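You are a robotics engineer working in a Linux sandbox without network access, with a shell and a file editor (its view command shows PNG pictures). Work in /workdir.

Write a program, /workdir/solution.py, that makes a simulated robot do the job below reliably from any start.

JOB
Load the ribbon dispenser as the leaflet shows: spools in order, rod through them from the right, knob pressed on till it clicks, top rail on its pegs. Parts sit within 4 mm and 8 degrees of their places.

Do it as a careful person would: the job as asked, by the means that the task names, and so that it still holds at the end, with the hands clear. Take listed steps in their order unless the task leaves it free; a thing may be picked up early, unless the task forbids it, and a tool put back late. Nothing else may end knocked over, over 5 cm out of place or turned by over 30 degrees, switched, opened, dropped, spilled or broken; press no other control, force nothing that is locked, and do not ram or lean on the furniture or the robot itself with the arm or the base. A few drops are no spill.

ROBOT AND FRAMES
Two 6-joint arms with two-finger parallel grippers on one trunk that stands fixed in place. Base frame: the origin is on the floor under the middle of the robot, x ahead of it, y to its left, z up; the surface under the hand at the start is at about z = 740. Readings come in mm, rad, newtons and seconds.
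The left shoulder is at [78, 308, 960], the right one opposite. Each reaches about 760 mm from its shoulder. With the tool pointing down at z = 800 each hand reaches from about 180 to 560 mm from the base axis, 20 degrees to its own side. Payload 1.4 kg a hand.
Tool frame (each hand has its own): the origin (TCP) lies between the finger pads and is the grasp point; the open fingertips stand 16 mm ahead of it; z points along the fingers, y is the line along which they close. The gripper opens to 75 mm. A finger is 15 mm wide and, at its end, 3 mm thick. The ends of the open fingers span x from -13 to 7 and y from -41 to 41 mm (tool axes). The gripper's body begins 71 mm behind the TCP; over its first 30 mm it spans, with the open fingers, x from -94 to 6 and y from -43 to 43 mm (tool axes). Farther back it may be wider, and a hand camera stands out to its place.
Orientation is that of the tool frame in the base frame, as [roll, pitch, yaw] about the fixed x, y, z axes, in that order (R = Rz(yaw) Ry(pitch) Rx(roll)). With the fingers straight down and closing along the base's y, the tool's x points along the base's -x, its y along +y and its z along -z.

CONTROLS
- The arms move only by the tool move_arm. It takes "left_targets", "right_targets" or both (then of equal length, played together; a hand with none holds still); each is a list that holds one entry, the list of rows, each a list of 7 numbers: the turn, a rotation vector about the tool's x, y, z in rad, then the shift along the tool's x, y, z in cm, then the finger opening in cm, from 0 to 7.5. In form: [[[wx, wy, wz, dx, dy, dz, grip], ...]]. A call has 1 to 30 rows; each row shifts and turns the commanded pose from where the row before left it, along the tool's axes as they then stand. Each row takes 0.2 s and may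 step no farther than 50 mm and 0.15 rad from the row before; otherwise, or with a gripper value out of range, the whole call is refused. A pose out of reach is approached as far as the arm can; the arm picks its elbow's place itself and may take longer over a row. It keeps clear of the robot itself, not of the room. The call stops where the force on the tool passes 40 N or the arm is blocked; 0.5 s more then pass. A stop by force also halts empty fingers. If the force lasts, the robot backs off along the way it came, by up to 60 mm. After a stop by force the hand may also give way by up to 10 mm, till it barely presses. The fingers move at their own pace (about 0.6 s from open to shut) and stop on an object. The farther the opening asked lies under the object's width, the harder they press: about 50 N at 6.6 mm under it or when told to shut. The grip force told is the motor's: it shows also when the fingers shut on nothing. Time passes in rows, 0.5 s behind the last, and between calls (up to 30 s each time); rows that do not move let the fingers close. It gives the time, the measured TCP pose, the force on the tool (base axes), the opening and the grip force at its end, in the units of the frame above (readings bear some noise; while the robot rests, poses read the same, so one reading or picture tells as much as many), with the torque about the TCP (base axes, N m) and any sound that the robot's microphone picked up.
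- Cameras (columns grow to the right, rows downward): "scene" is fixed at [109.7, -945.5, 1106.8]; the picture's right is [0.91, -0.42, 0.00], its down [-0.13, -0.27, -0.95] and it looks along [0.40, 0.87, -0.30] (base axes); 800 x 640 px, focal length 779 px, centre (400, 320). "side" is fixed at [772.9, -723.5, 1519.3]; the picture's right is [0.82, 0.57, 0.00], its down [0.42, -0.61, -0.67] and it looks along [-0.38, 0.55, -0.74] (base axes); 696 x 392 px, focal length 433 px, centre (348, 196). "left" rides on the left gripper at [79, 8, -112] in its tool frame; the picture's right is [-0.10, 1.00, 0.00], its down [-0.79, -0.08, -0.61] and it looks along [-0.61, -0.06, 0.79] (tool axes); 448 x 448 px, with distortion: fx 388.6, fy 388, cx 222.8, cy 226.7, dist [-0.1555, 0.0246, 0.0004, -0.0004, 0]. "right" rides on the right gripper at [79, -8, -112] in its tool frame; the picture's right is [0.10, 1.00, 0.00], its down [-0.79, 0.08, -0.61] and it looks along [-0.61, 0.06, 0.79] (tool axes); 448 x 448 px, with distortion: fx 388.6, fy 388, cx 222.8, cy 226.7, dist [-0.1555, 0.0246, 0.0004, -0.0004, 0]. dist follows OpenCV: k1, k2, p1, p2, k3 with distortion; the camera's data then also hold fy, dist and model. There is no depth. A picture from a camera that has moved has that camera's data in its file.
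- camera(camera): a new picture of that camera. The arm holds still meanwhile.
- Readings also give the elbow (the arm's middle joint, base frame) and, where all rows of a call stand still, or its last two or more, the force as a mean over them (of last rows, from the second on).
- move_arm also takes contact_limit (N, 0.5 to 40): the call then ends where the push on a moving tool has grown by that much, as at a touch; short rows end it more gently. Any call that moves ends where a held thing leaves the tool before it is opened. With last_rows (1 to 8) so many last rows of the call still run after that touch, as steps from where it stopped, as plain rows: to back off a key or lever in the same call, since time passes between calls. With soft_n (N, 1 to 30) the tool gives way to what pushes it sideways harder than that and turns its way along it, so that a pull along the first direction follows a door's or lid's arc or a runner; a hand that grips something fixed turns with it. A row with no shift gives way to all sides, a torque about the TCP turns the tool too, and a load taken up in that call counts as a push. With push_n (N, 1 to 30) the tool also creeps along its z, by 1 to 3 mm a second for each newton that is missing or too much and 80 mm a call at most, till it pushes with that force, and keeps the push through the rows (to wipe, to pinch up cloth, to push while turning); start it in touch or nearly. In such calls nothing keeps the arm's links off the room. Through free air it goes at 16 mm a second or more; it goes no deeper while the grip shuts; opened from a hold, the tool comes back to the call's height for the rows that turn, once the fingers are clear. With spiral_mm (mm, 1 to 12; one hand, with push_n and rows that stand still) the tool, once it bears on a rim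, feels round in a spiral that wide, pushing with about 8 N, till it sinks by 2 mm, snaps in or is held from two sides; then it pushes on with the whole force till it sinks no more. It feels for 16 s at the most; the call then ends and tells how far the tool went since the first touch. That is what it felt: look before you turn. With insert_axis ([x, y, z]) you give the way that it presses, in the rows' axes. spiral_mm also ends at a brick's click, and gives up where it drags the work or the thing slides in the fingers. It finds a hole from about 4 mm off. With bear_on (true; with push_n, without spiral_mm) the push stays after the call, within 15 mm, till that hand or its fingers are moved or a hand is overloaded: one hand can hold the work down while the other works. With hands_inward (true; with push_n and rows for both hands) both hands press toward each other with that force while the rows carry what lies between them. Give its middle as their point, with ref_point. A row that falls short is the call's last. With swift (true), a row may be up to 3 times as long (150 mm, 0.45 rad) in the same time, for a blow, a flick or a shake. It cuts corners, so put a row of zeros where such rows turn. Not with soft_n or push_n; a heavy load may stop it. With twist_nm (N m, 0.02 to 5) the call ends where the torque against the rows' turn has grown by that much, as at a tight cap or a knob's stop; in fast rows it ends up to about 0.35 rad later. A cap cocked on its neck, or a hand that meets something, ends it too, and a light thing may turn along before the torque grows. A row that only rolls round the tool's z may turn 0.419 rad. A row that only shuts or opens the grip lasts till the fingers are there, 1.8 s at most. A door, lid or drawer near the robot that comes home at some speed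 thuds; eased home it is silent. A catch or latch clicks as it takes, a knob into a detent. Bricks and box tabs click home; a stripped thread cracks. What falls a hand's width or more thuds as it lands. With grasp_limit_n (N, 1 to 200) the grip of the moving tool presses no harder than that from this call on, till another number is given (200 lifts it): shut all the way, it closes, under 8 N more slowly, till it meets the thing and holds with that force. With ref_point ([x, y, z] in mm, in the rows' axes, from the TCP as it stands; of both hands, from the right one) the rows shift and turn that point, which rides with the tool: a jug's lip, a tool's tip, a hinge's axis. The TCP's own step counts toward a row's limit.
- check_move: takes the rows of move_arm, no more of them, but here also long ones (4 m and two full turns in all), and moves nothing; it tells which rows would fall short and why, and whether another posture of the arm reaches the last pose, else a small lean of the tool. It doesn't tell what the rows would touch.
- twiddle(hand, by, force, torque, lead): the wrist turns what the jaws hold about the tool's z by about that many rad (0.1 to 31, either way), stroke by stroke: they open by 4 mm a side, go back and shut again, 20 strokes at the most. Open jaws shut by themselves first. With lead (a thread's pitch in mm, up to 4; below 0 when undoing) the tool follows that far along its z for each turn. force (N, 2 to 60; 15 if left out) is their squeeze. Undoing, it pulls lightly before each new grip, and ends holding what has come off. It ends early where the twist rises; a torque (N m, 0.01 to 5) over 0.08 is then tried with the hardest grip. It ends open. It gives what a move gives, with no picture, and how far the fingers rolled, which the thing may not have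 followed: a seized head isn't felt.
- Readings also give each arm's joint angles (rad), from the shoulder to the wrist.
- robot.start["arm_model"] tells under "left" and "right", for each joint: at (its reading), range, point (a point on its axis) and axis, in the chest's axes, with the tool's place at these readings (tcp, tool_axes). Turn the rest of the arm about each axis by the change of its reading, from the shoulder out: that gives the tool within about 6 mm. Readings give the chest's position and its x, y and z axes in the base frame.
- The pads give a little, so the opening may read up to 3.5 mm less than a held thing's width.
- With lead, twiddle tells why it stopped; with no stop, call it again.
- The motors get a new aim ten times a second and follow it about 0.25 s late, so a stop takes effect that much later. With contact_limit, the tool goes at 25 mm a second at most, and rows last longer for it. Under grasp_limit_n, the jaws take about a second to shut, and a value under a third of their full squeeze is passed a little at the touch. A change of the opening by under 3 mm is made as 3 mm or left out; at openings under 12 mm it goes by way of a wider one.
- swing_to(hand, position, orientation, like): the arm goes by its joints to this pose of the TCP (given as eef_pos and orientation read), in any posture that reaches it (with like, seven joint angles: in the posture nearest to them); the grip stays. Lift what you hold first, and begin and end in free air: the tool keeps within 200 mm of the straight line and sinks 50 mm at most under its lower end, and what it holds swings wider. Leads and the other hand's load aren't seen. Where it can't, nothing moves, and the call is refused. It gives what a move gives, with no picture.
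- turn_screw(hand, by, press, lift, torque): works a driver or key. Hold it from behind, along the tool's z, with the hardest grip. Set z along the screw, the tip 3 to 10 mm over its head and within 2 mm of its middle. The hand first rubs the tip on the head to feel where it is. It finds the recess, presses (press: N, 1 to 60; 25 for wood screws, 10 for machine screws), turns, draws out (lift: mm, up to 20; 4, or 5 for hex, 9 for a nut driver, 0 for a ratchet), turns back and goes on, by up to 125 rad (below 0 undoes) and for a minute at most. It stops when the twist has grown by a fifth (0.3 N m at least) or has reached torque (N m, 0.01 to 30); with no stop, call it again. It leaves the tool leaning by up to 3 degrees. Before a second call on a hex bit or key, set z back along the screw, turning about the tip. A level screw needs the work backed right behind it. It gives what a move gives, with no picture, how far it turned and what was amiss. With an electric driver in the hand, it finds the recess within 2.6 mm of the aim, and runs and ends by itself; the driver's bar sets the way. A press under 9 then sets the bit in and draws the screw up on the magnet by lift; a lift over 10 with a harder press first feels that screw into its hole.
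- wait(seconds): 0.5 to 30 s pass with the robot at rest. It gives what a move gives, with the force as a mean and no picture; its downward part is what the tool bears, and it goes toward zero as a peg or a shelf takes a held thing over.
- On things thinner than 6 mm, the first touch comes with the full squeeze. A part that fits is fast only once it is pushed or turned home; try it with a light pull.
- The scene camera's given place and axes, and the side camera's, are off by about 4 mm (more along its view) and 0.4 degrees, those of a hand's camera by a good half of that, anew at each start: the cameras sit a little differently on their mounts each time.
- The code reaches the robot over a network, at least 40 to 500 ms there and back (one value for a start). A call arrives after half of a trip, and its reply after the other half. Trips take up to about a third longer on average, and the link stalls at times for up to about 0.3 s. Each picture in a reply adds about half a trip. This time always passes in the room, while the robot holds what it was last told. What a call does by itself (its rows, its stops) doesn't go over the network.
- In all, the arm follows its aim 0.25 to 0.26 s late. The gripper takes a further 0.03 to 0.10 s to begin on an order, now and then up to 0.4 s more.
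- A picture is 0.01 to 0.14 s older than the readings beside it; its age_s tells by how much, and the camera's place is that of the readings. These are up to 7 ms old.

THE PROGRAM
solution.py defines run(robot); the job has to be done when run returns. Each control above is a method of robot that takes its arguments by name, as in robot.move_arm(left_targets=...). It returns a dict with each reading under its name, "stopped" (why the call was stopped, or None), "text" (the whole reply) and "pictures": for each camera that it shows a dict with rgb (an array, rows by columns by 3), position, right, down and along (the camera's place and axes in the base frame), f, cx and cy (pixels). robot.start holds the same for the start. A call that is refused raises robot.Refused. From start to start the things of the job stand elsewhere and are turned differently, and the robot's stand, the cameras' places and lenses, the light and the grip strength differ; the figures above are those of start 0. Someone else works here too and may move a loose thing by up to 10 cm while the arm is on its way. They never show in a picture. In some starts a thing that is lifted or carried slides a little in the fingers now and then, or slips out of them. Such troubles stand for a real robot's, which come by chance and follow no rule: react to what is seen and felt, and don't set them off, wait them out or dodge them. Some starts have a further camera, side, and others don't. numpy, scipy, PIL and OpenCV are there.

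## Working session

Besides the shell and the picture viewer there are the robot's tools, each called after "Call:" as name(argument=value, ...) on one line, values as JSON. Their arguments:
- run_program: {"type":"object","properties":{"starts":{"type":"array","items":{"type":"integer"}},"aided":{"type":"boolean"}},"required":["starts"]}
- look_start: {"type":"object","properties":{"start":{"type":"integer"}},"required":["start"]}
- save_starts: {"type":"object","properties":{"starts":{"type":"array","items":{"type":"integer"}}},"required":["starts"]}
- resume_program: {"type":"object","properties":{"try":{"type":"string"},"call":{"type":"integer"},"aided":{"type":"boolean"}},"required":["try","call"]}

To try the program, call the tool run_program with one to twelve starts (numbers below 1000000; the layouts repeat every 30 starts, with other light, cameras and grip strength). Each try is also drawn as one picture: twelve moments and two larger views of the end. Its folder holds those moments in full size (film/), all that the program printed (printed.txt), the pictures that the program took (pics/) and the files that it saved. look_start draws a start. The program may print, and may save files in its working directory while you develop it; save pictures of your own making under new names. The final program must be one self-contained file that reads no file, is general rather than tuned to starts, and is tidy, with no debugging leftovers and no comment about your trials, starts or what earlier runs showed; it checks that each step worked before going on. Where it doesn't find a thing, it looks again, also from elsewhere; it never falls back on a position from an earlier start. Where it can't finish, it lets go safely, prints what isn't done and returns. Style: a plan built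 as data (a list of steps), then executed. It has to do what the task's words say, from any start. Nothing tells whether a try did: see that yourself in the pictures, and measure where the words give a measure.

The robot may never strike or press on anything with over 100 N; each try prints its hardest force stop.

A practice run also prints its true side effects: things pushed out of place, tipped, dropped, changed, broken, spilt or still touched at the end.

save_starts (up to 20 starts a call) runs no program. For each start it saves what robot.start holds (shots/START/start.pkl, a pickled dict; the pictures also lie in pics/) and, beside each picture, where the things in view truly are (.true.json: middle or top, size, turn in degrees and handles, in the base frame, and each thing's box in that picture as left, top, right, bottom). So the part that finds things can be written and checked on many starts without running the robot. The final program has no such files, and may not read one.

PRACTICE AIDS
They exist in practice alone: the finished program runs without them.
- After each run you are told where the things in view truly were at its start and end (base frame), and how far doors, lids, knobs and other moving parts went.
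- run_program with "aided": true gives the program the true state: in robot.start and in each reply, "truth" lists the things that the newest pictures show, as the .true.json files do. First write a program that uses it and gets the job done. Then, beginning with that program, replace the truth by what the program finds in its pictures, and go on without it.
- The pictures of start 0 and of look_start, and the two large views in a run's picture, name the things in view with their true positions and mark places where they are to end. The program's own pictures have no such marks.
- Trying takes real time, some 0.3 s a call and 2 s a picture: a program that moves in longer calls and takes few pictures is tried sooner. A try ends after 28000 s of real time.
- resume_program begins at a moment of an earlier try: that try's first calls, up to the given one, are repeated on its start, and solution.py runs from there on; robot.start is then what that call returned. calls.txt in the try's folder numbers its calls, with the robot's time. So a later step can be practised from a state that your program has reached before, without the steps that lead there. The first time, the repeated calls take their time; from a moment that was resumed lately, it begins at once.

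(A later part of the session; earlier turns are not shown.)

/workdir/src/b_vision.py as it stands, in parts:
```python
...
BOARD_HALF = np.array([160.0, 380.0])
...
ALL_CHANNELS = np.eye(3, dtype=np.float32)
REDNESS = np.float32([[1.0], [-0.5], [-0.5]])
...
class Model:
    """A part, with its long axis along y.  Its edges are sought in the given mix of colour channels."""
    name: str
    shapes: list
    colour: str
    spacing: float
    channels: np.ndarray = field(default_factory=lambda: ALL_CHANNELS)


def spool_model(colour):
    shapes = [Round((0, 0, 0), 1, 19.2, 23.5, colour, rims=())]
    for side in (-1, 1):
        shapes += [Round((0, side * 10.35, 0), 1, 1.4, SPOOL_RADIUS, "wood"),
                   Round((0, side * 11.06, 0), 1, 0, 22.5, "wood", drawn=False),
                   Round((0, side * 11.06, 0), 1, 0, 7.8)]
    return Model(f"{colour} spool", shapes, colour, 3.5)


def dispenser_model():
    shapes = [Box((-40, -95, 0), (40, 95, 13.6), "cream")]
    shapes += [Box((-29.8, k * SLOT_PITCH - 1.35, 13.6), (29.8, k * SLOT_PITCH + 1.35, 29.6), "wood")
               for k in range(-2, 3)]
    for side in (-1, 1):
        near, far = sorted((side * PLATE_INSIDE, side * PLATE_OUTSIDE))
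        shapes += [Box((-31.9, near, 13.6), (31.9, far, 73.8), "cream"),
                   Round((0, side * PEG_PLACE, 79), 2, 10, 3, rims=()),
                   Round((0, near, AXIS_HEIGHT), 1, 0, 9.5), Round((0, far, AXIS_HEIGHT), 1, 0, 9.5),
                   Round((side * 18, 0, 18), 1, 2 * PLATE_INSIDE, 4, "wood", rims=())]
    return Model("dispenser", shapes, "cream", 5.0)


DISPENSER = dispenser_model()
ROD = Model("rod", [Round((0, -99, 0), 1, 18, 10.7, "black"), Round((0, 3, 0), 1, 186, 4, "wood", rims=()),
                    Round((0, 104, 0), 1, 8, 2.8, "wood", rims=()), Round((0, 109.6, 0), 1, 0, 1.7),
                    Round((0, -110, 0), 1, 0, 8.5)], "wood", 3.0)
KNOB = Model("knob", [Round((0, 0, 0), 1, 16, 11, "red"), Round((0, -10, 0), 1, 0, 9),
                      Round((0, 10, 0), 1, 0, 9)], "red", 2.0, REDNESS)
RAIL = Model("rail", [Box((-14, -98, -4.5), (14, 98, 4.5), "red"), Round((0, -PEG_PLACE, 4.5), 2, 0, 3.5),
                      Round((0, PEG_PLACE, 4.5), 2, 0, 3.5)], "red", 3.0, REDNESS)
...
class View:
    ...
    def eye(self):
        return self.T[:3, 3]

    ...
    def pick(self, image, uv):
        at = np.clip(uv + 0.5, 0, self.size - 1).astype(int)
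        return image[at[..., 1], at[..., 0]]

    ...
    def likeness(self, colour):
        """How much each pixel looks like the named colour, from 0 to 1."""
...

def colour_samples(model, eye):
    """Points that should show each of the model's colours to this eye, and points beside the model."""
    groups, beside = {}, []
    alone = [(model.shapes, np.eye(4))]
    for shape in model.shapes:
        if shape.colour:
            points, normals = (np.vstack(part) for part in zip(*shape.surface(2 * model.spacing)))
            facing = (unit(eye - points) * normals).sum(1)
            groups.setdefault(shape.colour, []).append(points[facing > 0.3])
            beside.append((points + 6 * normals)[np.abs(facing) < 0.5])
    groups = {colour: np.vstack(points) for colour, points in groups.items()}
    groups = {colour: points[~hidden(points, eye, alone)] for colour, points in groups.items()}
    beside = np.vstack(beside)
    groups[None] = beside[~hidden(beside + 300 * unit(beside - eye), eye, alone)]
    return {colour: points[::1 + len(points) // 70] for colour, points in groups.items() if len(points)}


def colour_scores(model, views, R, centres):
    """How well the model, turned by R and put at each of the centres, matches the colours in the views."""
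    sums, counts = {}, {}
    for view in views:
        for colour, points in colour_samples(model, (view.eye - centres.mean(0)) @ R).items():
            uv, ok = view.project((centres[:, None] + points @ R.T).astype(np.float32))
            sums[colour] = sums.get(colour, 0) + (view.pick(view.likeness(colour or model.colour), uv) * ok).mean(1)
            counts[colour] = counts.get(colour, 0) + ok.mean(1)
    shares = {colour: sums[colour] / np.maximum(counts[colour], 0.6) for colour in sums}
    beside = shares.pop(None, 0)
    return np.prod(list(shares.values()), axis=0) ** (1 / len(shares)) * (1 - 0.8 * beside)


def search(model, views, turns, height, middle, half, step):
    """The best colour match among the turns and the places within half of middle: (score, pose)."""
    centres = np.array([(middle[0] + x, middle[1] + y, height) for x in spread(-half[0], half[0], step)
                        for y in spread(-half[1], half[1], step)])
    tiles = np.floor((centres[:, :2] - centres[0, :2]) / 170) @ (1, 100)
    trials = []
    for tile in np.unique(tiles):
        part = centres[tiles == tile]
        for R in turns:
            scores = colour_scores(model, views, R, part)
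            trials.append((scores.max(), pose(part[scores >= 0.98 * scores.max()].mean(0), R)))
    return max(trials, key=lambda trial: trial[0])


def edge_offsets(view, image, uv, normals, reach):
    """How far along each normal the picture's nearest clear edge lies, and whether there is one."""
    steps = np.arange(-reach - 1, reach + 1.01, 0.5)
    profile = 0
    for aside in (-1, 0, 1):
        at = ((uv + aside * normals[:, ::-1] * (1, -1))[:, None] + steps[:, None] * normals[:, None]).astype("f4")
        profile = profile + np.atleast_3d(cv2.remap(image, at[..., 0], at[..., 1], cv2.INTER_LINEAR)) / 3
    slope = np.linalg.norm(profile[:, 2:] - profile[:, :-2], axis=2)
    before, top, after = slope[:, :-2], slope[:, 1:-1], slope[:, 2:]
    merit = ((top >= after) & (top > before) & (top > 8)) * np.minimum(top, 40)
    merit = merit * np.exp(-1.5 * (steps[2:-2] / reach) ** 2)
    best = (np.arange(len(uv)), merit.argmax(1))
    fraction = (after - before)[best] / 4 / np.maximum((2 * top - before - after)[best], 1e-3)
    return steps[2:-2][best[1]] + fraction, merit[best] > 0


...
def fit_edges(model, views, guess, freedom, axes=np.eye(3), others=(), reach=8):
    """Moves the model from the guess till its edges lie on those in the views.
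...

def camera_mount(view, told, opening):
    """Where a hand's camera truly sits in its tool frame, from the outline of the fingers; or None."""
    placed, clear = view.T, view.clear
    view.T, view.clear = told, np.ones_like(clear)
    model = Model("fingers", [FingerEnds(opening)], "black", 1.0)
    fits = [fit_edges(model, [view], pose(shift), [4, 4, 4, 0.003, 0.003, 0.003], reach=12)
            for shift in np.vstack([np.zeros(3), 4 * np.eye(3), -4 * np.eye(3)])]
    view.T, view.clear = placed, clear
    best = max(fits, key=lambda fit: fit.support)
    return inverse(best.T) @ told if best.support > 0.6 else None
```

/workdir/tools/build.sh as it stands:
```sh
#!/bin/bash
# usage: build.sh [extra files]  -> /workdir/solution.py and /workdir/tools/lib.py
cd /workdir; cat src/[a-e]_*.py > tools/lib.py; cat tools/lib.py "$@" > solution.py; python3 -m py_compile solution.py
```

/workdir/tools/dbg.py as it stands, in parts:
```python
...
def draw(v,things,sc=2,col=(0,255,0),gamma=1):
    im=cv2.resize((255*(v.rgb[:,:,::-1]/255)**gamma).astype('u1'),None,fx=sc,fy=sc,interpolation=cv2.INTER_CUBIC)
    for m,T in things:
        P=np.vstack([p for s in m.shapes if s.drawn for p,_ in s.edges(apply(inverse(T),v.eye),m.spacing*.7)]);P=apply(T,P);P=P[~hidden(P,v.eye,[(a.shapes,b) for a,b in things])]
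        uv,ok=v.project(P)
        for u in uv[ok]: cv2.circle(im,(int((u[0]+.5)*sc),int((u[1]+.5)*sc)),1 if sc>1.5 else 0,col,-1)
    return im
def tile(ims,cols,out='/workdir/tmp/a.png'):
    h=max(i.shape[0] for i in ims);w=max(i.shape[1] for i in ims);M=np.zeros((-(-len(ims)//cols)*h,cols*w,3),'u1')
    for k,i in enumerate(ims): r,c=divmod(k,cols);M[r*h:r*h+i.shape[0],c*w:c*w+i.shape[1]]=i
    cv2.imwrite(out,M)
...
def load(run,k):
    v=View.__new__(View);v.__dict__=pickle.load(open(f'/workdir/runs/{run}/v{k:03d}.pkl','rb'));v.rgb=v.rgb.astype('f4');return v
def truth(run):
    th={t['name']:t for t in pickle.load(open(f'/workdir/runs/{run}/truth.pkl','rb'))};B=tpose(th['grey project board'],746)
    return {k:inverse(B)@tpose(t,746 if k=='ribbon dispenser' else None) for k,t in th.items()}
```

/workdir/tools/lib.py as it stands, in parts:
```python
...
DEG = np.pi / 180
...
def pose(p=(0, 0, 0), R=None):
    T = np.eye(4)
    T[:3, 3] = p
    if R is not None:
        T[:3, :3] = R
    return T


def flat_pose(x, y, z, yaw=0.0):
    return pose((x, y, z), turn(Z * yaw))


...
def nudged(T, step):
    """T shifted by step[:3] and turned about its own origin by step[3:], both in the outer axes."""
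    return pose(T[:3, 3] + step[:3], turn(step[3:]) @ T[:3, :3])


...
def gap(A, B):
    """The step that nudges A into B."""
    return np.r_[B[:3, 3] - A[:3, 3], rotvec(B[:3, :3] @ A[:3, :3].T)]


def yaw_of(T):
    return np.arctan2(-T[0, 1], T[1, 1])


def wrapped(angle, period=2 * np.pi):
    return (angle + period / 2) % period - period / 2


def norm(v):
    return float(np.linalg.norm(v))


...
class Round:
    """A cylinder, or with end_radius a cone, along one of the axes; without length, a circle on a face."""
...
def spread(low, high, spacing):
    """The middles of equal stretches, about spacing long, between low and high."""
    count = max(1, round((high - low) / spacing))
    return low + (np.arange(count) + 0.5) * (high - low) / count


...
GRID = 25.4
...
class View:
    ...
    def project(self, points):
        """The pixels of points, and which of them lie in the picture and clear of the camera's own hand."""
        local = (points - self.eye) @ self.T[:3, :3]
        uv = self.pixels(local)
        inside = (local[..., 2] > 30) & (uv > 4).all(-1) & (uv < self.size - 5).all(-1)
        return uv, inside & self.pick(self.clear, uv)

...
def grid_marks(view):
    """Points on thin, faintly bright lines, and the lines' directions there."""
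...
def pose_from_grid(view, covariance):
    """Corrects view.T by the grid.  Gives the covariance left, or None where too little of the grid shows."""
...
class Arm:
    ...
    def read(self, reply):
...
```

Call:
run_program(starts=[0,9,23,5,13], aided=true)

```text
start 0: the program crashed; ended at 137 s after 51 calls; force stops 0; side effects: none; picture: runs/010_start0/film.png
truly, at the start (base frame, mm): ribbon dispenser middle [433.0, -196.0, 789.0], turned 86.0 degrees; red satin spool middle [499.0, 106.0, 774.0], turned -115.0 degrees; black satin spool middle [409.0, 50.0, 774.0], turned -114.0 degrees; pink satin spool middle [498.0, -6.0, 774.0], turned -113.0 degrees; green satin spool middle [499.0, 162.0, 774.0], turned -116.0 degrees; white satin spool middle [409.0, 106.0, 774.0], turned -115.0 degrees; blue satin spool middle [499.0, 50.0, 774.0], turned -114.0 degrees; spool rod middle [513.0, -413.0, 766.0], turned -180.0 degrees; red top rail middle [303.0, -413.0, 757.0], turned -90.0 degrees; red end knob middle [309.0, 27.0, 763.0], turned -90.0 degrees; grey project board middle [403.0, -173.0, 753.0], turned -90.0 degrees; yellow satin spool middle [409.0, 162.0, 774.0], turned -116.0 degrees; ribbon dispenser leaflet middle [732.0, -259.0, 873.0], turned -78.0 degrees
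truly, at the end (base frame, mm): ribbon dispenser middle [433.0, -196.0, 789.0], turned 86.0 degrees; red satin spool middle [499.0, 106.0, 774.0], turned -115.0 degrees; black satin spool middle [409.0, 50.0, 774.0], turned -114.0 degrees; pink satin spool middle [498.0, -6.0, 774.0], turned -113.0 degrees; green satin spool middle [499.0, 162.0, 774.0], turned -116.0 degrees; white satin spool middle [409.0, 106.0, 774.0], turned -115.0 degrees; blue satin spool middle [499.0, 50.0, 774.0], turned -114.0 degrees; spool rod middle [513.0, -413.0, 766.0], turned -180.0 degrees; red top rail middle [303.0, -413.0, 757.0], turned -90.0 degrees; red end knob middle [309.0, 27.0, 763.0], turned -90.0 degrees; yellow satin spool middle [409.0, 162.0, 774.0], turned -116.0 degrees; grey project board middle [403.0, -173.0, 753.0], turned -90.0 degrees; grey basket middle [660.0, -750.0, 780.0], turned 180.0 degrees; red t-shirt middle [669.0, -753.0, 776.0], its own corners (two of the hem, then the upper outer ends) [[665.0, -674.0, 745.0], [673.0, -746.0, 745.0], [571.0, -802.0, 745.0], [746.0, -698.0, 745.0]], the middle of its top edge [647.0, -837.0, 749.0], 20% lying open; ribbon dispenser leaflet middle [732.0, -259.0, 873.0], turned -78.0 degrees
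  look 0 left True [-5.83  0.58 -2.62  3.51  3.4   0.25] at [ -1.28 311.47 151.75]
  look 1 right True [-4.98 -2.21 -2.52  1.16  2.01  2.33] at [  -0.51 -311.62  151.77]
  look 2 left True [ 0.72  1.37 -2.59 -0.04  0.42 -0.11] at [-69.71 327.61 152.3 ]
  look 3 right True [ 0.19  1.06 -1.14  0.03  0.1   0.04] at [-136.43 -258.36  154.34]
  look 4 left True [-0.6  -0.01 -0.32  0.15 -0.03 -0.01] at [ 50.31 257.54 155.04]
  look 5 right True [ 0.84 -1.65 -0.04  0.09 -0.17 -0.18] at [  49.77 -256.82  153.75]
  look 6 left True [-0.25  1.17 -0.4  -0.04  0.05  0.04] at [ -0.31 112.19 154.78]
  look 7 right True [-0.63  0.05 -0.74  0.11  0.16 -0.22] at [  -1.54 -109.92  153.38]
  scene 8
settled [ 1.36  0.28  0.31 -0.02 -0.32  0.02]
  look 9 left True [-1.02 -1.36 -0.8   0.19 -0.07 -0.11] at [  5.34 390.41  77.92]
settled [-0.7  -0.23 -0.19 -0.14  0.05 -0.13]
  look 10 left True [-1.52 -1.02  0.83 -0.21  0.02 -0.07] at [-56.68 221.74  76.01]
settled [ 0.05 -0.14  0.27 -0.02 -0.1   0.09]
  look 11 left True [ 0.39 -0.28 -0.03  0.03 -0.03  0.01] at [-94.55 242.69  79.11]
settled [-1.68  4.65 33.81 -0.32  0.54 -0.42]
  look 12 left False [0. 0. 0. 0. 0. 0.] at [-156.15  204.65   99.18]
settled [ 0.38 -0.   -0.51  0.11  0.08  0.17]
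  look 13 right True [-0.01 -0.13  0.5  -0.1   0.07 -0.08] at [  50.9  -330.13   70.36]
Traceback (most recent call last):
  File "solution.py", line 953, in run
    a.move(shifted(a.T,Z*(130-a.T[2,3])));play({a:a.led(a.swing(shifted(T,Z*50)))});a.move(T);a.settle(T);print('settled',gap(T,a.T)*U);a.look()
                                                        ~~~~~~~^^^^^^^^^^^^^^^^^
  File "solution.py", line 793, in swing
    raise Trouble(f"the {self.name} hand can't reach far enough")
<run_path>.Trouble: the right hand can't reach far enough

start 9: the program ran to its end; ended at 27 s after 13 calls; force stops 0; side effects: none; picture: runs/010_start9/film.png
truly, at the start (base frame, mm): ribbon dispenser middle [468.0, -220.0, 789.0], turned -171.0 degrees; red satin spool middle [518.0, 72.0, 774.0], turned -77.0 degrees; black satin spool middle [429.0, 14.0, 774.0], turned -76.0 degrees; pink satin spool middle [520.0, -40.0, 774.0], turned -75.0 degrees; green satin spool middle [516.0, 128.0, 774.0], turned -78.0 degrees; white satin spool middle [428.0, 70.0, 774.0], turned -77.0 degrees; blue satin spool middle [519.0, 16.0, 774.0], turned -76.0 degrees; spool rod middle [543.0, -447.0, 766.0], turned -179.0 degrees; red top rail middle [333.0, -451.0, 757.0], turned -89.0 degrees; red end knob middle [329.0, -11.0, 763.0], turned -89.0 degrees; grey project board middle [428.0, -209.0, 753.0], turned -89.0 degrees; yellow satin spool middle [426.0, 126.0, 774.0], turned -78.0 degrees
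truly, at the end (base frame, mm): ribbon dispenser middle [468.0, -220.0, 789.0], turned -171.0 degrees; red satin spool middle [518.0, 72.0, 774.0], turned -77.0 degrees; black satin spool middle [429.0, 14.0, 774.0], turned -76.0 degrees; pink satin spool middle [520.0, -40.0, 774.0], turned -75.0 degrees; green satin spool middle [516.0, 128.0, 774.0], turned -78.0 degrees; white satin spool middle [428.0, 70.0, 774.0], turned -77.0 degrees; blue satin spool middle [519.0, 16.0, 774.0], turned -76.0 degrees; spool rod middle [543.0, -447.0, 766.0], turned -179.0 degrees; red top rail middle [333.0, -451.0, 757.0], turned -89.0 degrees; red end knob middle [329.0, -11.0, 763.0], turned -89.0 degrees; grey project board middle [428.0, -209.0, 753.0], turned -89.0 degrees; yellow satin spool middle [426.0, 126.0, 774.0], turned -78.0 degrees; ribbon dispenser leaflet middle [745.0, -204.0, 873.0], turned -90.0 degrees
  look 0 left True [10.62  6.76 -1.76  3.35  0.16 -0.52] at [ 14.1  316.94 150.58]
  look 1 right True [ 8.39  4.18 -1.01 -0.25 -0.35 -2.22] at [  13.52 -307.11  153.73]
  look 2 left True [ 0.28  1.67 -1.31 -0.36  0.46 -0.17] at [-69.7  326.39 153.65]
  look 3 right True [-0.91  0.17  0.11  0.06  0.09 -0.1 ] at [-136.06 -259.49  155.43]
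  look 4 left True [-0.15 -1.62  0.78  0.14 -0.16 -0.07] at [ 49.8  255.57 156.02]
  look 5 right True [ 0.25 -1.21  0.54  0.06 -0.18 -0.12] at [  50.01 -256.67  155.75]
  look 6 left True [ 0.63 -0.12  0.03  0.02 -0.02  0.1 ] at [ -0.47 137.62 141.47]
  look 7 right True [-0.13  0.05 -0.41  0.03  0.17 -0.16] at [  -1.3  -111.41  153.09]
  scene 8

start 23: the program ran to its end; ended at 28 s after 13 calls; force stops 0; side effects: none; picture: runs/010_start23/film.png
truly, at the start (base frame, mm): ribbon dispenser middle [350.0, -146.0, 789.0], turned -85.0 degrees; red satin spool middle [404.0, 231.0, 774.0], turned 82.0 degrees; black satin spool middle [315.0, 174.0, 774.0], turned 73.0 degrees; pink satin spool middle [405.0, 119.0, 774.0], turned 66.0 degrees; green satin spool middle [403.0, 287.0, 774.0], turned 90.0 degrees; white satin spool middle [314.0, 230.0, 774.0], turned 81.0 degrees; blue satin spool middle [405.0, 175.0, 774.0], turned 74.0 degrees; spool rod middle [425.0, -288.0, 766.0], turned -179.0 degrees; red top rail middle [215.0, -290.0, 757.0], turned -89.0 degrees; red end knob middle [215.0, 150.0, 763.0], turned -90.0 degrees; yellow satin spool middle [313.0, 286.0, 774.0], turned 90.0 degrees; grey project board middle [312.0, -49.0, 753.0], turned -89.0 degrees; ribbon dispenser leaflet middle [616.0, -27.0, 873.0], turned -92.0 degrees
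truly, at the end (base frame, mm): ribbon dispenser middle [350.0, -146.0, 789.0], turned -85.0 degrees; red satin spool middle [404.0, 231.0, 774.0], turned 82.0 degrees; black satin spool middle [315.0, 174.0, 774.0], turned 73.0 degrees; pink satin spool middle [405.0, 119.0, 774.0], turned 66.0 degrees; green satin spool middle [403.0, 287.0, 774.0], turned 90.0 degrees; white satin spool middle [314.0, 230.0, 774.0], turned 81.0 degrees; blue satin spool middle [405.0, 175.0, 774.0], turned 74.0 degrees; spool rod middle [425.0, -288.0, 766.0], turned -179.0 degrees; red top rail middle [215.0, -290.0, 757.0], turned -89.0 degrees; red end knob middle [215.0, 150.0, 763.0], turned -90.0 degrees; grey project board middle [312.0, -49.0, 753.0], turned -89.0 degrees; yellow satin spool middle [313.0, 286.0, 774.0], turned 90.0 degrees; ribbon dispenser leaflet middle [616.0, -27.0, 873.0], turned -92.0 degrees
  look 0 left True [ 4.41 -3.23 -2.7   0.5   0.14  0.14] at [  7.46 307.15 152.29]
  look 1 right True [ 4.88 -0.9  -3.67  0.87  2.78  0.85] at [   9.47 -310.36  151.77]
  look 2 left True [-0.02  0.32 -0.13 -0.04  0.11  0.08] at [-72.24 325.51 154.98]
  look 3 right True [ 1.39  0.72 -0.32  0.03 -0.58 -0.2 ] at [ -68.96 -324.94  154.57]
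  look 4 left True [ 0.1   0.07  0.03  0.06 -0.06  0.23] at [ 49.09 255.33 153.41]
  look 5 right True [ 1.7  -0.78 -0.12  0.19  0.07 -0.19] at [  52.53 -256.04  153.83]
  look 6 left True [ 0.75 -0.2  -0.01 -0.01  0.05  0.03] at [  2.04 110.31 152.92]
  look 7 right True [-1.41 -1.95 -0.53 -0.09  0.1  -0.05] at [  -1.1  -112.88  155.31]
  scene 8

start 5: the program ran to its end; ended at 25 s after 13 calls; force stops 0; side effects: none; picture: runs/010_start5/film.png
truly, at the start (base frame, mm): ribbon dispenser middle [461.0, -154.0, 789.0], turned 36.0 degrees; red satin spool middle [483.0, 127.0, 774.0], turned -27.0 degrees; black satin spool middle [393.0, 72.0, 774.0], turned -26.0 degrees; pink satin spool middle [482.0, 15.0, 774.0], turned -26.0 degrees; green satin spool middle [484.0, 183.0, 774.0], turned -27.0 degrees; white satin spool middle [393.0, 128.0, 774.0], turned -27.0 degrees; blue satin spool middle [483.0, 71.0, 774.0], turned -26.0 degrees; spool rod middle [494.0, -392.0, 766.0], turned 180.0 degrees; red top rail middle [284.0, -390.0, 757.0], turned -90.0 degrees; red end knob middle [293.0, 50.0, 763.0], turned -92.0 degrees; grey project board middle [386.0, -151.0, 753.0], turned -90.0 degrees; yellow satin spool middle [394.0, 184.0, 774.0], turned -27.0 degrees; ribbon dispenser leaflet middle [714.0, -42.0, 873.0], turned -88.0 degrees
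truly, at the end (base frame, mm): ribbon dispenser middle [461.0, -154.0, 789.0], turned 36.0 degrees; red satin spool middle [483.0, 127.0, 774.0], turned -27.0 degrees; black satin spool middle [393.0, 72.0, 774.0], turned -26.0 degrees; pink satin spool middle [482.0, 15.0, 774.0], turned -26.0 degrees; green satin spool middle [484.0, 183.0, 774.0], turned -27.0 degrees; white satin spool middle [393.0, 128.0, 774.0], turned -27.0 degrees; blue satin spool middle [483.0, 71.0, 774.0], turned -26.0 degrees; spool rod middle [494.0, -392.0, 766.0], turned 180.0 degrees; red top rail middle [284.0, -390.0, 757.0], turned -90.0 degrees; red end knob middle [293.0, 50.0, 763.0], turned -92.0 degrees; grey project board middle [386.0, -151.0, 753.0], turned -90.0 degrees; yellow satin spool middle [394.0, 184.0, 774.0], turned -27.0 degrees; ribbon dispenser leaflet middle [714.0, -42.0, 873.0], turned -88.0 degrees
  look 0 left True [ 2.06  1.94 -1.6   1.77  0.1  -1.83] at [  7.46 311.53 152.48]
  look 1 right True [ 3.66  1.28 -1.55 -0.49 -0.2   3.15] at [   7.72 -307.76  150.24]
  look 2 left True [ 0.07 -0.72 -0.61 -0.13  0.07 -0.16] at [-72.16 326.54 154.69]
  look 3 right True [0.26 1.4  0.19 0.16 0.14 0.07] at [-134.83 -258.98  154.71]
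  look 4 left True [ 0.46  0.35 -0.91  0.08 -0.    0.04] at [ 48.77 257.15 153.84]
  look 5 right True [ 0.7  -1.01 -0.23  0.07 -0.1  -0.12] at [  51.16 -256.64  153.51]
  look 6 left True [ 0.86 -0.45  0.48 -0.05 -0.05  0.01] at [  0.21 111.93 155.08]
  look 7 right True [-0.68 -0.48 -0.02  0.02  0.23 -0.14] at [   0.86 -109.55  155.29]
  scene 8

start 13: the program ran to its end; ended at 30 s after 13 calls; force stops 0; side effects: none; picture: runs/010_start13/film.png
truly, at the start (base frame, mm): ribbon dispenser middle [370.0, -186.0, 789.0], turned -7.0 degrees; red satin spool middle [540.0, 95.0, 774.0], turned -169.0 degrees; black satin spool middle [451.0, 38.0, 774.0], turned -169.0 degrees; pink satin spool middle [541.0, -17.0, 774.0], turned -169.0 degrees; green satin spool middle [540.0, 151.0, 774.0], turned -170.0 degrees; white satin spool middle [450.0, 94.0, 774.0], turned -169.0 degrees; blue satin spool middle [541.0, 39.0, 774.0], turned -169.0 degrees; spool rod middle [561.0, -424.0, 766.0], turned -179.0 degrees; red top rail middle [351.0, -426.0, 757.0], turned -89.0 degrees; red end knob middle [351.0, 14.0, 763.0], turned -88.0 degrees; grey project board middle [448.0, -185.0, 753.0], turned -89.0 degrees; yellow satin spool middle [450.0, 150.0, 774.0], turned -170.0 degrees
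truly, at the end (base frame, mm): ribbon dispenser middle [370.0, -186.0, 789.0], turned -7.0 degrees; red satin spool middle [540.0, 95.0, 774.0], turned -169.0 degrees; black satin spool middle [451.0, 38.0, 774.0], turned -169.0 degrees; pink satin spool middle [541.0, -17.0, 774.0], turned -169.0 degrees; green satin spool middle [540.0, 151.0, 774.0], turned -170.0 degrees; white satin spool middle [450.0, 94.0, 774.0], turned -169.0 degrees; blue satin spool middle [541.0, 39.0, 774.0], turned -169.0 degrees; spool rod middle [561.0, -424.0, 766.0], turned -179.0 degrees; red top rail middle [351.0, -426.0, 757.0], turned -89.0 degrees; red end knob middle [351.0, 14.0, 763.0], turned -88.0 degrees; grey project board middle [448.0, -185.0, 753.0], turned -89.0 degrees; yellow satin spool middle [450.0, 150.0, 774.0], turned -170.0 degrees; ribbon dispenser leaflet middle [769.0, -175.0, 873.0], turned -79.0 degrees
  look 0 left True [ 1.51 -2.19  1.45 -0.27 -3.46  0.48] at [  5.81 308.76 155.81]
  look 1 right True [ 0.59 -3.6   1.47 -0.46 -3.73  0.28] at [   2.88 -311.74  156.53]
  look 2 left True [-0.84  0.81 -0.02  0.28  0.07 -0.14] at [-70.43 324.95 156.44]
  look 3 right True [ 0.07  0.35  0.85 -0.05  0.1  -0.08] at [-136.33 -261.36  156.91]
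  look 4 left True [-0.88 -0.38 -0.91  0.08  0.07  0.02] at [  0.16 237.46 154.31]
  look 5 right True [-0.79 -0.09 -0.71  0.18 -0.11 -0.19] at [   1.59 -236.75  153.48]
  look 6 left True [ 0.6  -0.92  4.73 -0.84 -0.97 -0.  ] at [ -0.57 136.51 143.28]
  look 7 right True [ 0.22  0.44 -0.22  0.15 -0.11 -0.13] at [  -2.27 -111.36  154.78]
  scene 8
```

```bash
cd /workdir/tools && python3 - <<'E'
from dbg import *
ims=[draw(load('010_start0',k),[],1) if False else load('010_start0',k).rgb[:,:,::-1].astype('u1') for k in (0,1,2,3,4,5,6,7,9,10,11,13)]
tile(ims,4)
v=load('010_start13',6);im=v.rgb[:,:,::-1].astype('u1').copy();im=cv2.resize(im,None,fx=2,fy=2)
P=np.mgrid[-6:7,-14:15,0:1].reshape(3,-1).T*GRID;uv,ok=v.project(P)
for u in uv[ok]:cv2.circle(im,(int(u[0]*2+1),int(u[1]*2+1)),2,(0,255,0),-1)
cv2.imwrite('/workdir/tmp/b.png',im)
E
```

```text
(no output)
```

View /workdir/tmp/a.png

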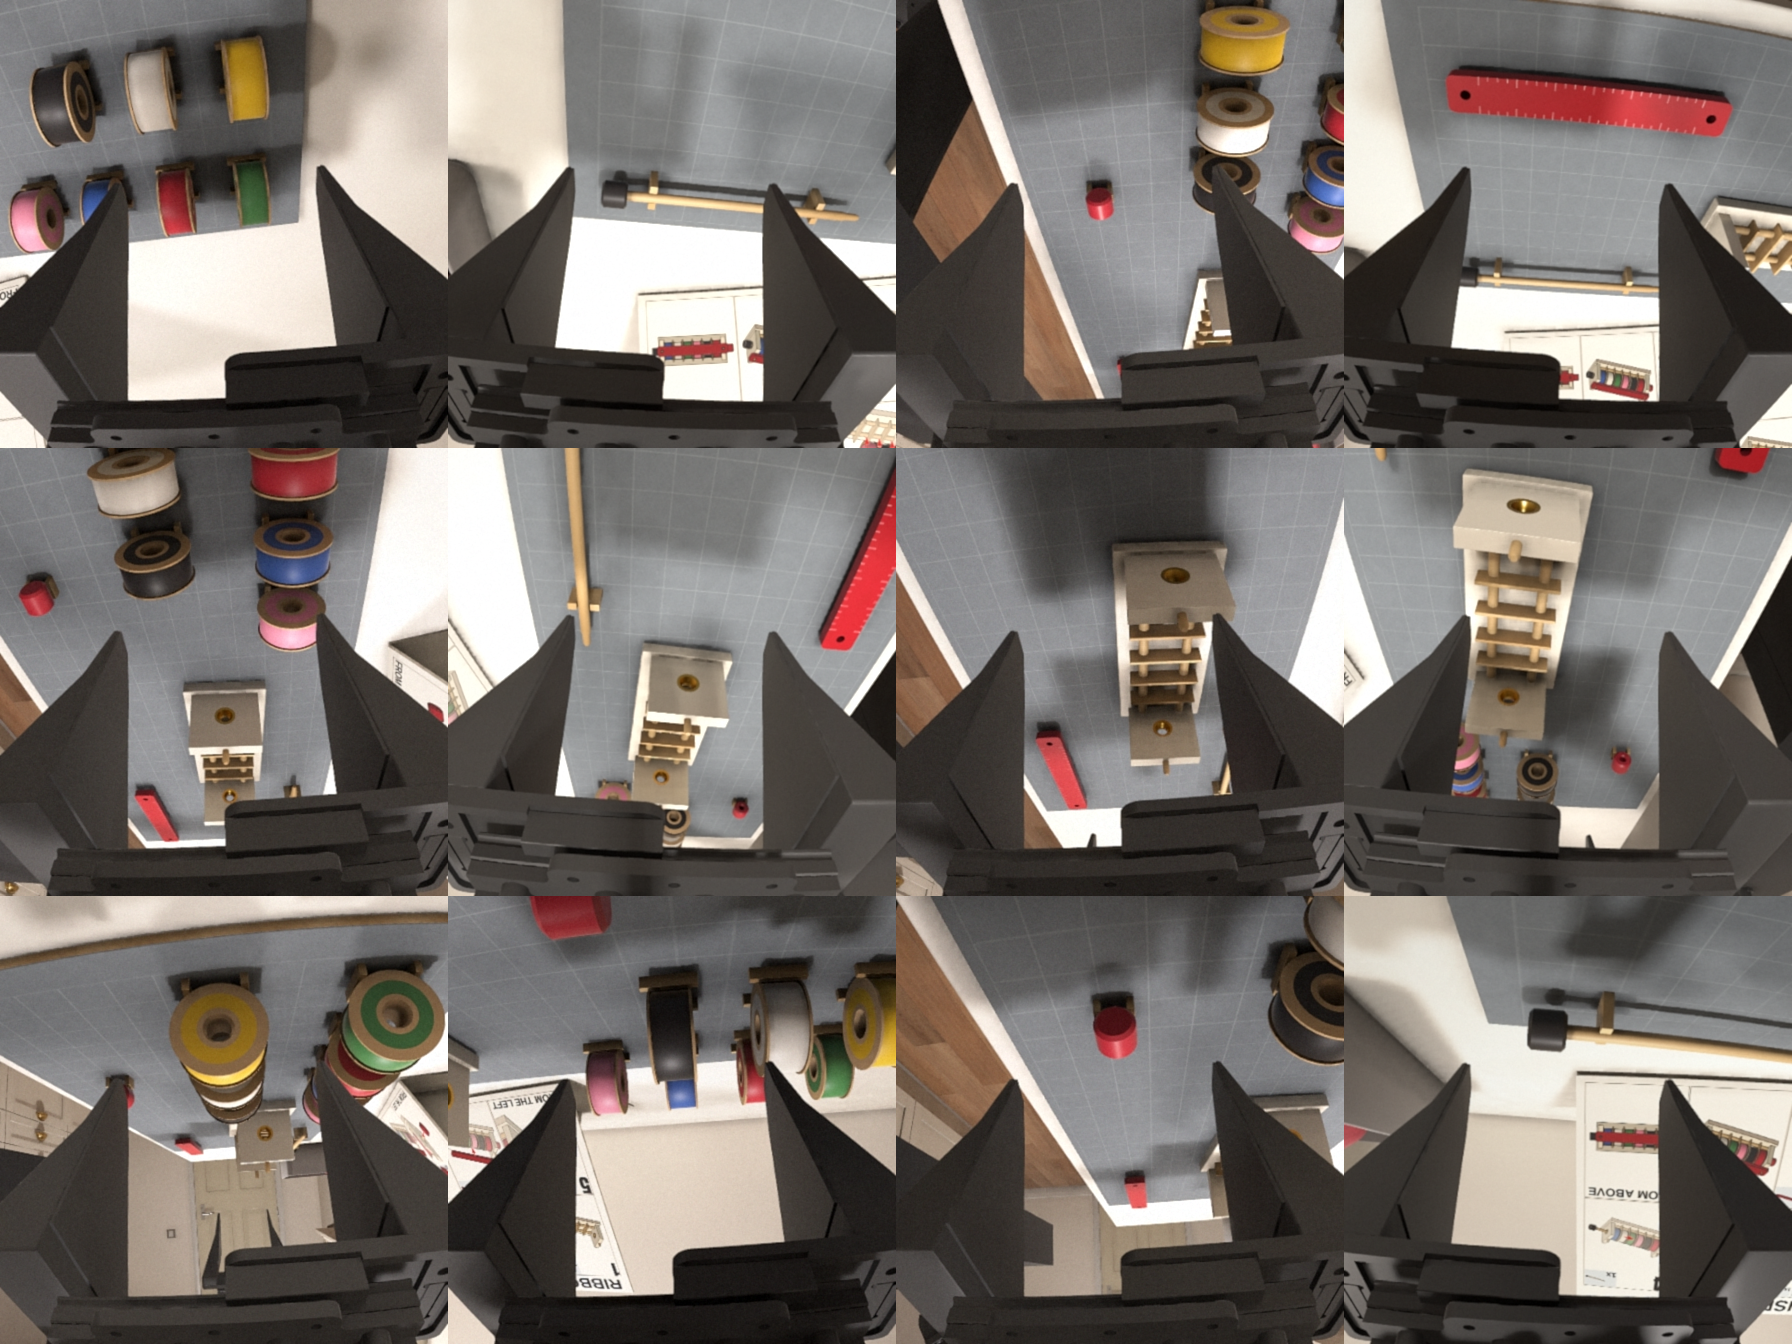

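View /workdir/tmp/b.png

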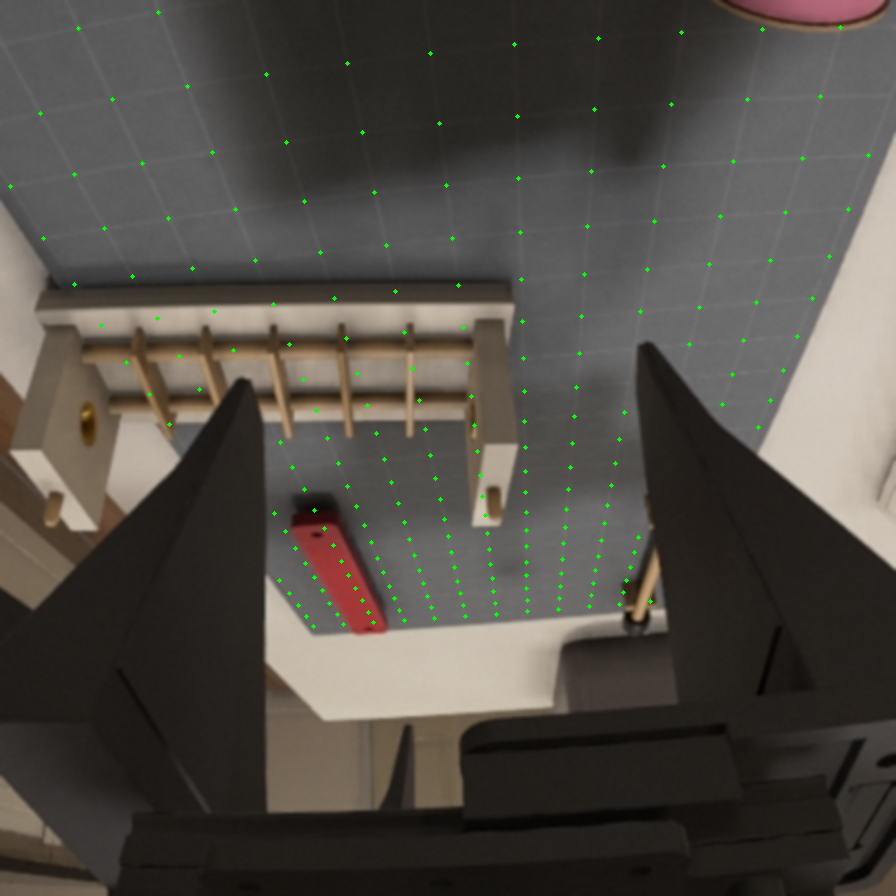

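```bash
cd /workdir/tools && python3 - <<'E'
from dbg import *
import lib
ims=[]
for run in('010_start13','010_start9'):
  for k in range(8):
    v=load(run,k);uv,d=grid_marks(v);T=v.T
    c=pose_from_grid(v,np.diag(np.square([5,5,5,.02,.02,.02])))
    print(run,k,len(uv),None if c is None else (np.sqrt(np.diag(c))*U,gap(T,v.T)*U))
    if run=='010_start13' and k%2==0:
        im=v.rgb[:,:,::-1].astype('u1').copy();im[uv[:,1].round().astype(int),uv[:,0].round().astype(int)]=(0,255,0);ims.append(im)
tile(ims,4)
E
cat ../runs/010_start13/calls.txt
```

```text
010_start13 0 1238 (array([0.76, 0.69, 0.46, 0.14, 0.16, 0.07]), array([-0.13, -0.05, -0.06,  0.01, -0.03,  0.01]))
010_start13 1 3157 (array([0.34, 0.34, 0.25, 0.06, 0.08, 0.03]), array([-0.03,  0.01, -0.02, -0.  , -0.01, -0.  ]))
010_start13 2 3362 (array([0.29, 0.2 , 0.22, 0.05, 0.06, 0.02]), array([ 0.  , -0.  ,  0.01,  0.  ,  0.  , -0.  ]))
010_start13 3 4783 (array([0.16, 0.21, 0.17, 0.03, 0.04, 0.02]), array([ 0.02,  0.02,  0.03, -0.  ,  0.  , -0.  ]))
010_start13 4 4144 (array([0.28, 0.23, 0.18, 0.05, 0.05, 0.02]), array([-0.03, -0.04,  0.01,  0.01, -0.  ,  0.  ]))
010_start13 5 5735 (array([0.21, 0.17, 0.13, 0.03, 0.04, 0.02]), array([-0.03,  0.  , -0.02,  0.  , -0.01, -0.  ]))
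010_start13 6 4223 (array([0.18, 0.13, 0.14, 0.04, 0.03, 0.02]), array([-0.09,  0.04, -0.03, -0.01, -0.02,  0.01]))
010_start13 7 5255 (array([0.18, 0.14, 0.12, 0.03, 0.03, 0.01]), array([-0.01, -0.01, -0.01,  0.  , -0.  , -0.  ]))
010_start9 0 881 (array([0.98, 0.79, 0.63, 0.17, 0.22, 0.08]), array([ 0.11, -0.14,  0.16,  0.04,  0.03, -0.01]))
010_start9 1 3053 (array([0.29, 0.35, 0.22, 0.07, 0.07, 0.03]), array([ 0.01, -0.  ,  0.  ,  0.  ,  0.  , -0.  ]))
010_start9 2 3742 (array([0.26, 0.15, 0.19, 0.04, 0.05, 0.02]), array([ 0.02,  0.01, -0.02, -0.  ,  0.  , -0.  ]))
010_start9 3 4594 (array([0.16, 0.23, 0.17, 0.04, 0.04, 0.02]), array([-0.01,  0.02,  0.  , -0.  , -0.  , -0.  ]))
010_start9 4 3423 (array([0.26, 0.19, 0.2 , 0.05, 0.05, 0.02]), array([-0.01, -0.06,  0.07,  0.02, -0.01, -0.  ]))
010_start9 5 4824 (array([0.2 , 0.16, 0.14, 0.04, 0.04, 0.02]), array([-0.01, -0.  ,  0.01, -0.  , -0.  , -0.  ]))
010_start9 6 4355 (array([0.16, 0.13, 0.14, 0.03, 0.03, 0.02]), array([ 0.  , -0.01,  0.01,  0.  ,  0.  ,  0.  ]))
010_start9 7 4458 (array([0.2 , 0.17, 0.13, 0.04, 0.03, 0.02]), array([ 0.02,  0.  , -0.  , -0.  ,  0.  ,  0.  ]))
1 11.1 s move_arm
2 11.4 s camera
3 12.0 s camera
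4 17.6 s move_arm
5 18.0 s camera
6 18.9 s camera
7 23.7 s move_arm
8 24.0 s camera
9 24.6 s camera
10 28.2 s move_arm
11 28.6 s camera
12 29.2 s camera
13 29.9 s camera
```

View /workdir/tmp/a.png

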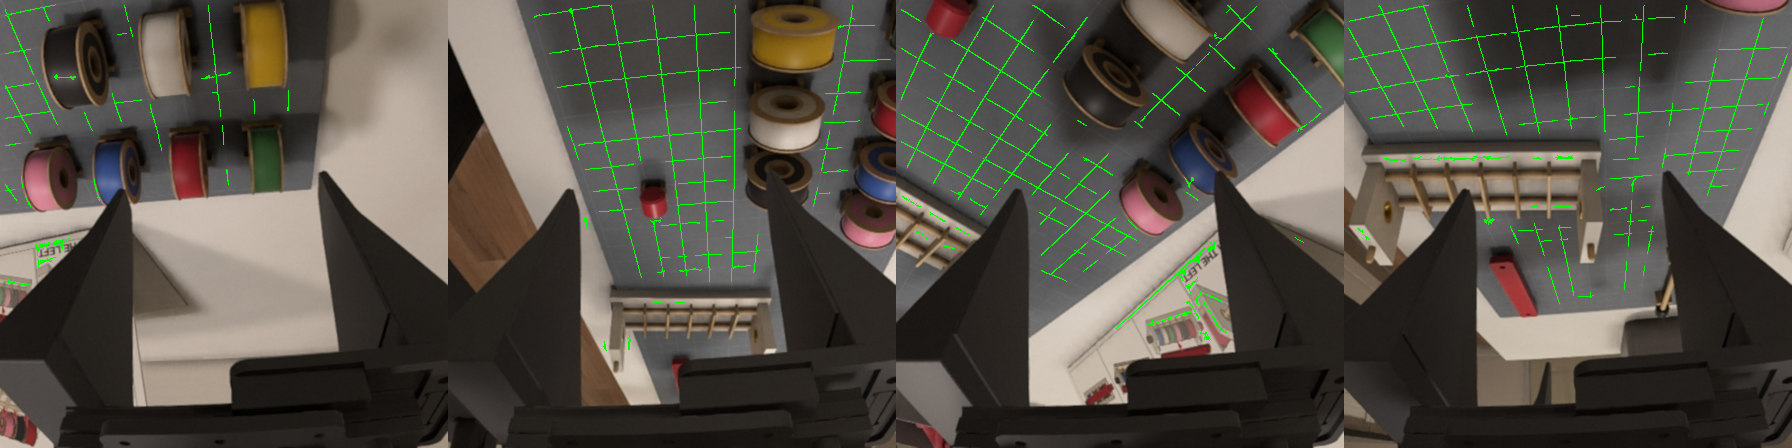

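```bash
cd /workdir && python3 - <<'E'
s=open('src/b_vision.py').read()
i=s.index('def search(');j=s.index('def edge_offsets')
s=s[:i]+'''def search(model, views, stances, middle, half, step):
    """The places within half of middle where the model, in one of the stances, best matches the colours."""
    spots = np.array([(middle[0] + x, middle[1] + y, 0) for x in spread(-half[0], half[0], step)
                      for y in spread(-half[1], half[1], step)])
    hits, seen = np.zeros(len(spots)), np.zeros(len(spots))
    for view in views:
        uv, ok = view.project(spots + stances[0][2, 3] * Z)
        hits += ok * view.pick(cv2.dilate(view.likeness(model.colour), np.ones((21, 21))), uv)
        seen += ok
    spots = spots[hits >= 0.4 * np.maximum(seen, 0.1 * (len(spots) > 200))]
    tiles = np.floor((spots[:, :2] - middle[:2] + 60) / 120) @ (1, 100)
    trials = []
    for tile in np.unique(tiles):
        for stance in stances:
            centres = spots[tiles == tile] + stance[2, 3] * Z
            scores = colour_scores(model, views, stance[:3, :3], centres)
            trials += [(scores[k], pose(centres[k], stance[:3, :3])) for k in np.argsort(-scores)[:12]]
    peaks = []
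    for _, T in sorted(trials, key=lambda trial: -trial[0]):
        if len(peaks) < 5 and all(norm(gap(T, peak) * (1, 1, 1, 15, 15, 15)) > 2.2 * step for peak in peaks):
            peaks.append(T)
    return peaks


'''+s[j:]
s=s.replace('''    for view in views:
        for colour, points in colour_samples(''','''    for view in views:
        if not view.project(centres[:: 1 + len(centres) // 20, None] + NEAR_BY)[1].any():
            continue
        for colour, points in colour_samples(''')
s=s.replace('''    beside = shares.pop(None, 0)
    return np.prod(list(shares.values()), axis=0) ** (1 / len(shares)) * (1 - 0.8 * beside)''','''    beside = shares.pop(None, 0)
    if not shares:
        return np.zeros(len(centres))
    return np.prod(list(shares.values()), axis=0) ** (1 / len(shares)) * (1 - 0.8 * beside)''')
s=s.replace('''def colour_samples(''','''NEAR_BY = 30 * np.vstack([np.eye(3), -np.eye(3)])


def colour_samples(''')
s=s.replace('''def camera_mount(''','''def find(model, views, stances, middle, half, others=()):
    """The best fit of the model in one of the stances within half of middle, and its merit from 0 to 1."""
    best, step = (None, 0.0), 2 * model.spacing
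    for peak in search(model, views, stances, middle, half, step):
        finer = [nudged(peak, np.r_[0, 0, 0, Z * k * model.turn_step / 4]) for k in range(-2, 3)]
        for guess in search(model, views, finer, peak[:3, 3], (step, step), step / 3)[:1]:
            fit = fit_edges(model, views, guess, [8, 8, model.lift, 0.005, 0.005, 0.15], others=others)
            merit = fit.support * colour_scores(model, views, fit.T[:3, :3], fit.T[None, :3, 3])[0]
            best = max(best, (fit, merit), key=lambda trial: trial[1])
    return best


def camera_mount(''')
s=s.replace('''    spacing: float
    channels''','''    spacing: float
    channels''')
open('src/b_vision.py','w').write(s)
E
python3 - <<'E'
s=open('/workdir/src/b_vision.py').read()
s=s.replace('''    channels: np.ndarray = field(default_factory=lambda: ALL_CHANNELS)
''','''    channels: np.ndarray = field(default_factory=lambda: ALL_CHANNELS)
    turn_step: float = 12 * DEG
    lift: float = 2.0
''')
s=s.replace('return Model(f"{colour} spool", shapes, colour, 3.5)','return Model(f"{colour} spool", shapes, colour, 3.5, turn_step=30 * DEG)')
s=s.replace('return Model("dispenser", shapes, "cream", 5.0)','return Model("dispenser", shapes, "cream", 5.0, lift=0.3)')
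s=s.replace('"red", 2.0, REDNESS)','"red", 2.0, REDNESS, 30 * DEG)')
s=s.replace('Round((0, -110, 0), 1, 0, 8.5)], "wood", 3.0)','Round((0, -110, 0), 1, 0, 8.5)], "wood", 3.0, turn_step=6 * DEG)')
open('/workdir/src/b_vision.py','w').write(s)
E
cat > tools/t_find.py <<'E'
from dbg import *
NAMES={'ribbon dispenser':(DISPENSER,0,180),'spool rod':(ROD,20,360),'red top rail':(RAIL,11.4,180),'red end knob':(KNOB,17,180),**{f'{c} satin spool':(spool_model(c),27,180) for c in('red','black','pink','green','white','blue','yellow')}}
if __name__=='__main__':
  for run in sys.argv[1:]:
    V=[load(run,k) for k in range(9)];th=truth(run);print(run)
    for n,(m,z,per) in NAMES.items():
        t0=time.time();f,me=find(m,V,[flat_pose(0,0,z,a) for a in np.arange(0,per*DEG-.01,m.turn_step)],np.zeros(2),BOARD_HALF)
        print('  ',n.ljust(20),f.T[:3,3]-th[n][:3,3],'yaw %.1f'%(wrapped(yaw_of(f.T)-(yaw_of(th[n]) if m is DISPENSER else 0),per*DEG)/DEG),'sup %.2f merit %.2f t %.1f'%(f.support,me,time.time()-t0))
E
tools/build.sh; cd tools; python3 t_find.py 010_start0 010_start13
```

```text
010_start0
   ribbon dispenser     [ 0.05  0.03 -0.05] yaw 0.5 sup 0.89 merit 0.67 t 10.7
   spool rod            [ 0.21  0.06 -0.2 ] yaw 0.0 sup 0.88 merit 0.77 t 16.3
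   red top rail         [0.05 0.2  0.3 ] yaw 0.0 sup 0.91 merit 0.85 t 1.2
   red end knob         [-0.89  0.13  0.12] yaw -1.6 sup 0.69 merit 0.56 t 0.7
   red satin spool      [-0.8 -0.  -0.3] yaw -0.0 sup 0.80 merit 0.59 t 0.9
   black satin spool    [-0.97 -0.02 -0.23] yaw 0.1 sup 0.89 merit 0.43 t 2.7
   pink satin spool     [ 0.16 -0.14 -0.38] yaw -0.3 sup 0.70 merit 0.46 t 1.2
   green satin spool    [-0.71 -0.01 -0.5 ] yaw -0.0 sup 0.76 merit 0.52 t 0.6
   white satin spool    [-0.87 -0.15 -0.64] yaw 0.1 sup 0.80 merit 0.61 t 2.7
   blue satin spool     [-0.71 -0.21 -0.7 ] yaw 0.2 sup 0.78 merit 0.45 t 0.7
   yellow satin spool   [-0.85  0.11 -0.4 ] yaw -0.0 sup 0.87 merit 0.75 t 0.7
010_start13
   ribbon dispenser     [ 0.02 -0.43 -0.03] yaw 0.0 sup 0.89 merit 0.54 t 10.6
   spool rod            [ 1.25  1.05 -0.16] yaw 0.1 sup 0.90 merit 0.80 t 13.5
   red top rail         [ 1.26 -0.55  0.36] yaw 0.0 sup 0.87 merit 0.80 t 1.2
   red end knob         [-1.35 -0.49  0.15] yaw 0.2 sup 0.70 merit 0.63 t 0.7
   red satin spool      [-1.97  0.69 -0.21] yaw -0.2 sup 0.73 merit 0.49 t 1.0
   black satin spool    [-1.9   0.19 -0.2 ] yaw -0.0 sup 0.79 merit 0.34 t 2.8
   pink satin spool     [-0.7   1.17 -0.64] yaw -0.5 sup 0.80 merit 0.60 t 1.3
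   green satin spool    [-2.7   0.76 -0.66] yaw 0.1 sup 0.63 merit 0.36 t 0.7
   white satin spool    [-1.76  0.   -0.55] yaw 0.1 sup 0.67 merit 0.49 t 3.1
   blue satin spool     [-1.51  0.39 -1.01] yaw 0.1 sup 0.83 merit 0.46 t 0.8
   yellow satin spool   [-2.77  0.23 -0.38] yaw -0.1 sup 0.74 merit 0.54 t 0.7
```

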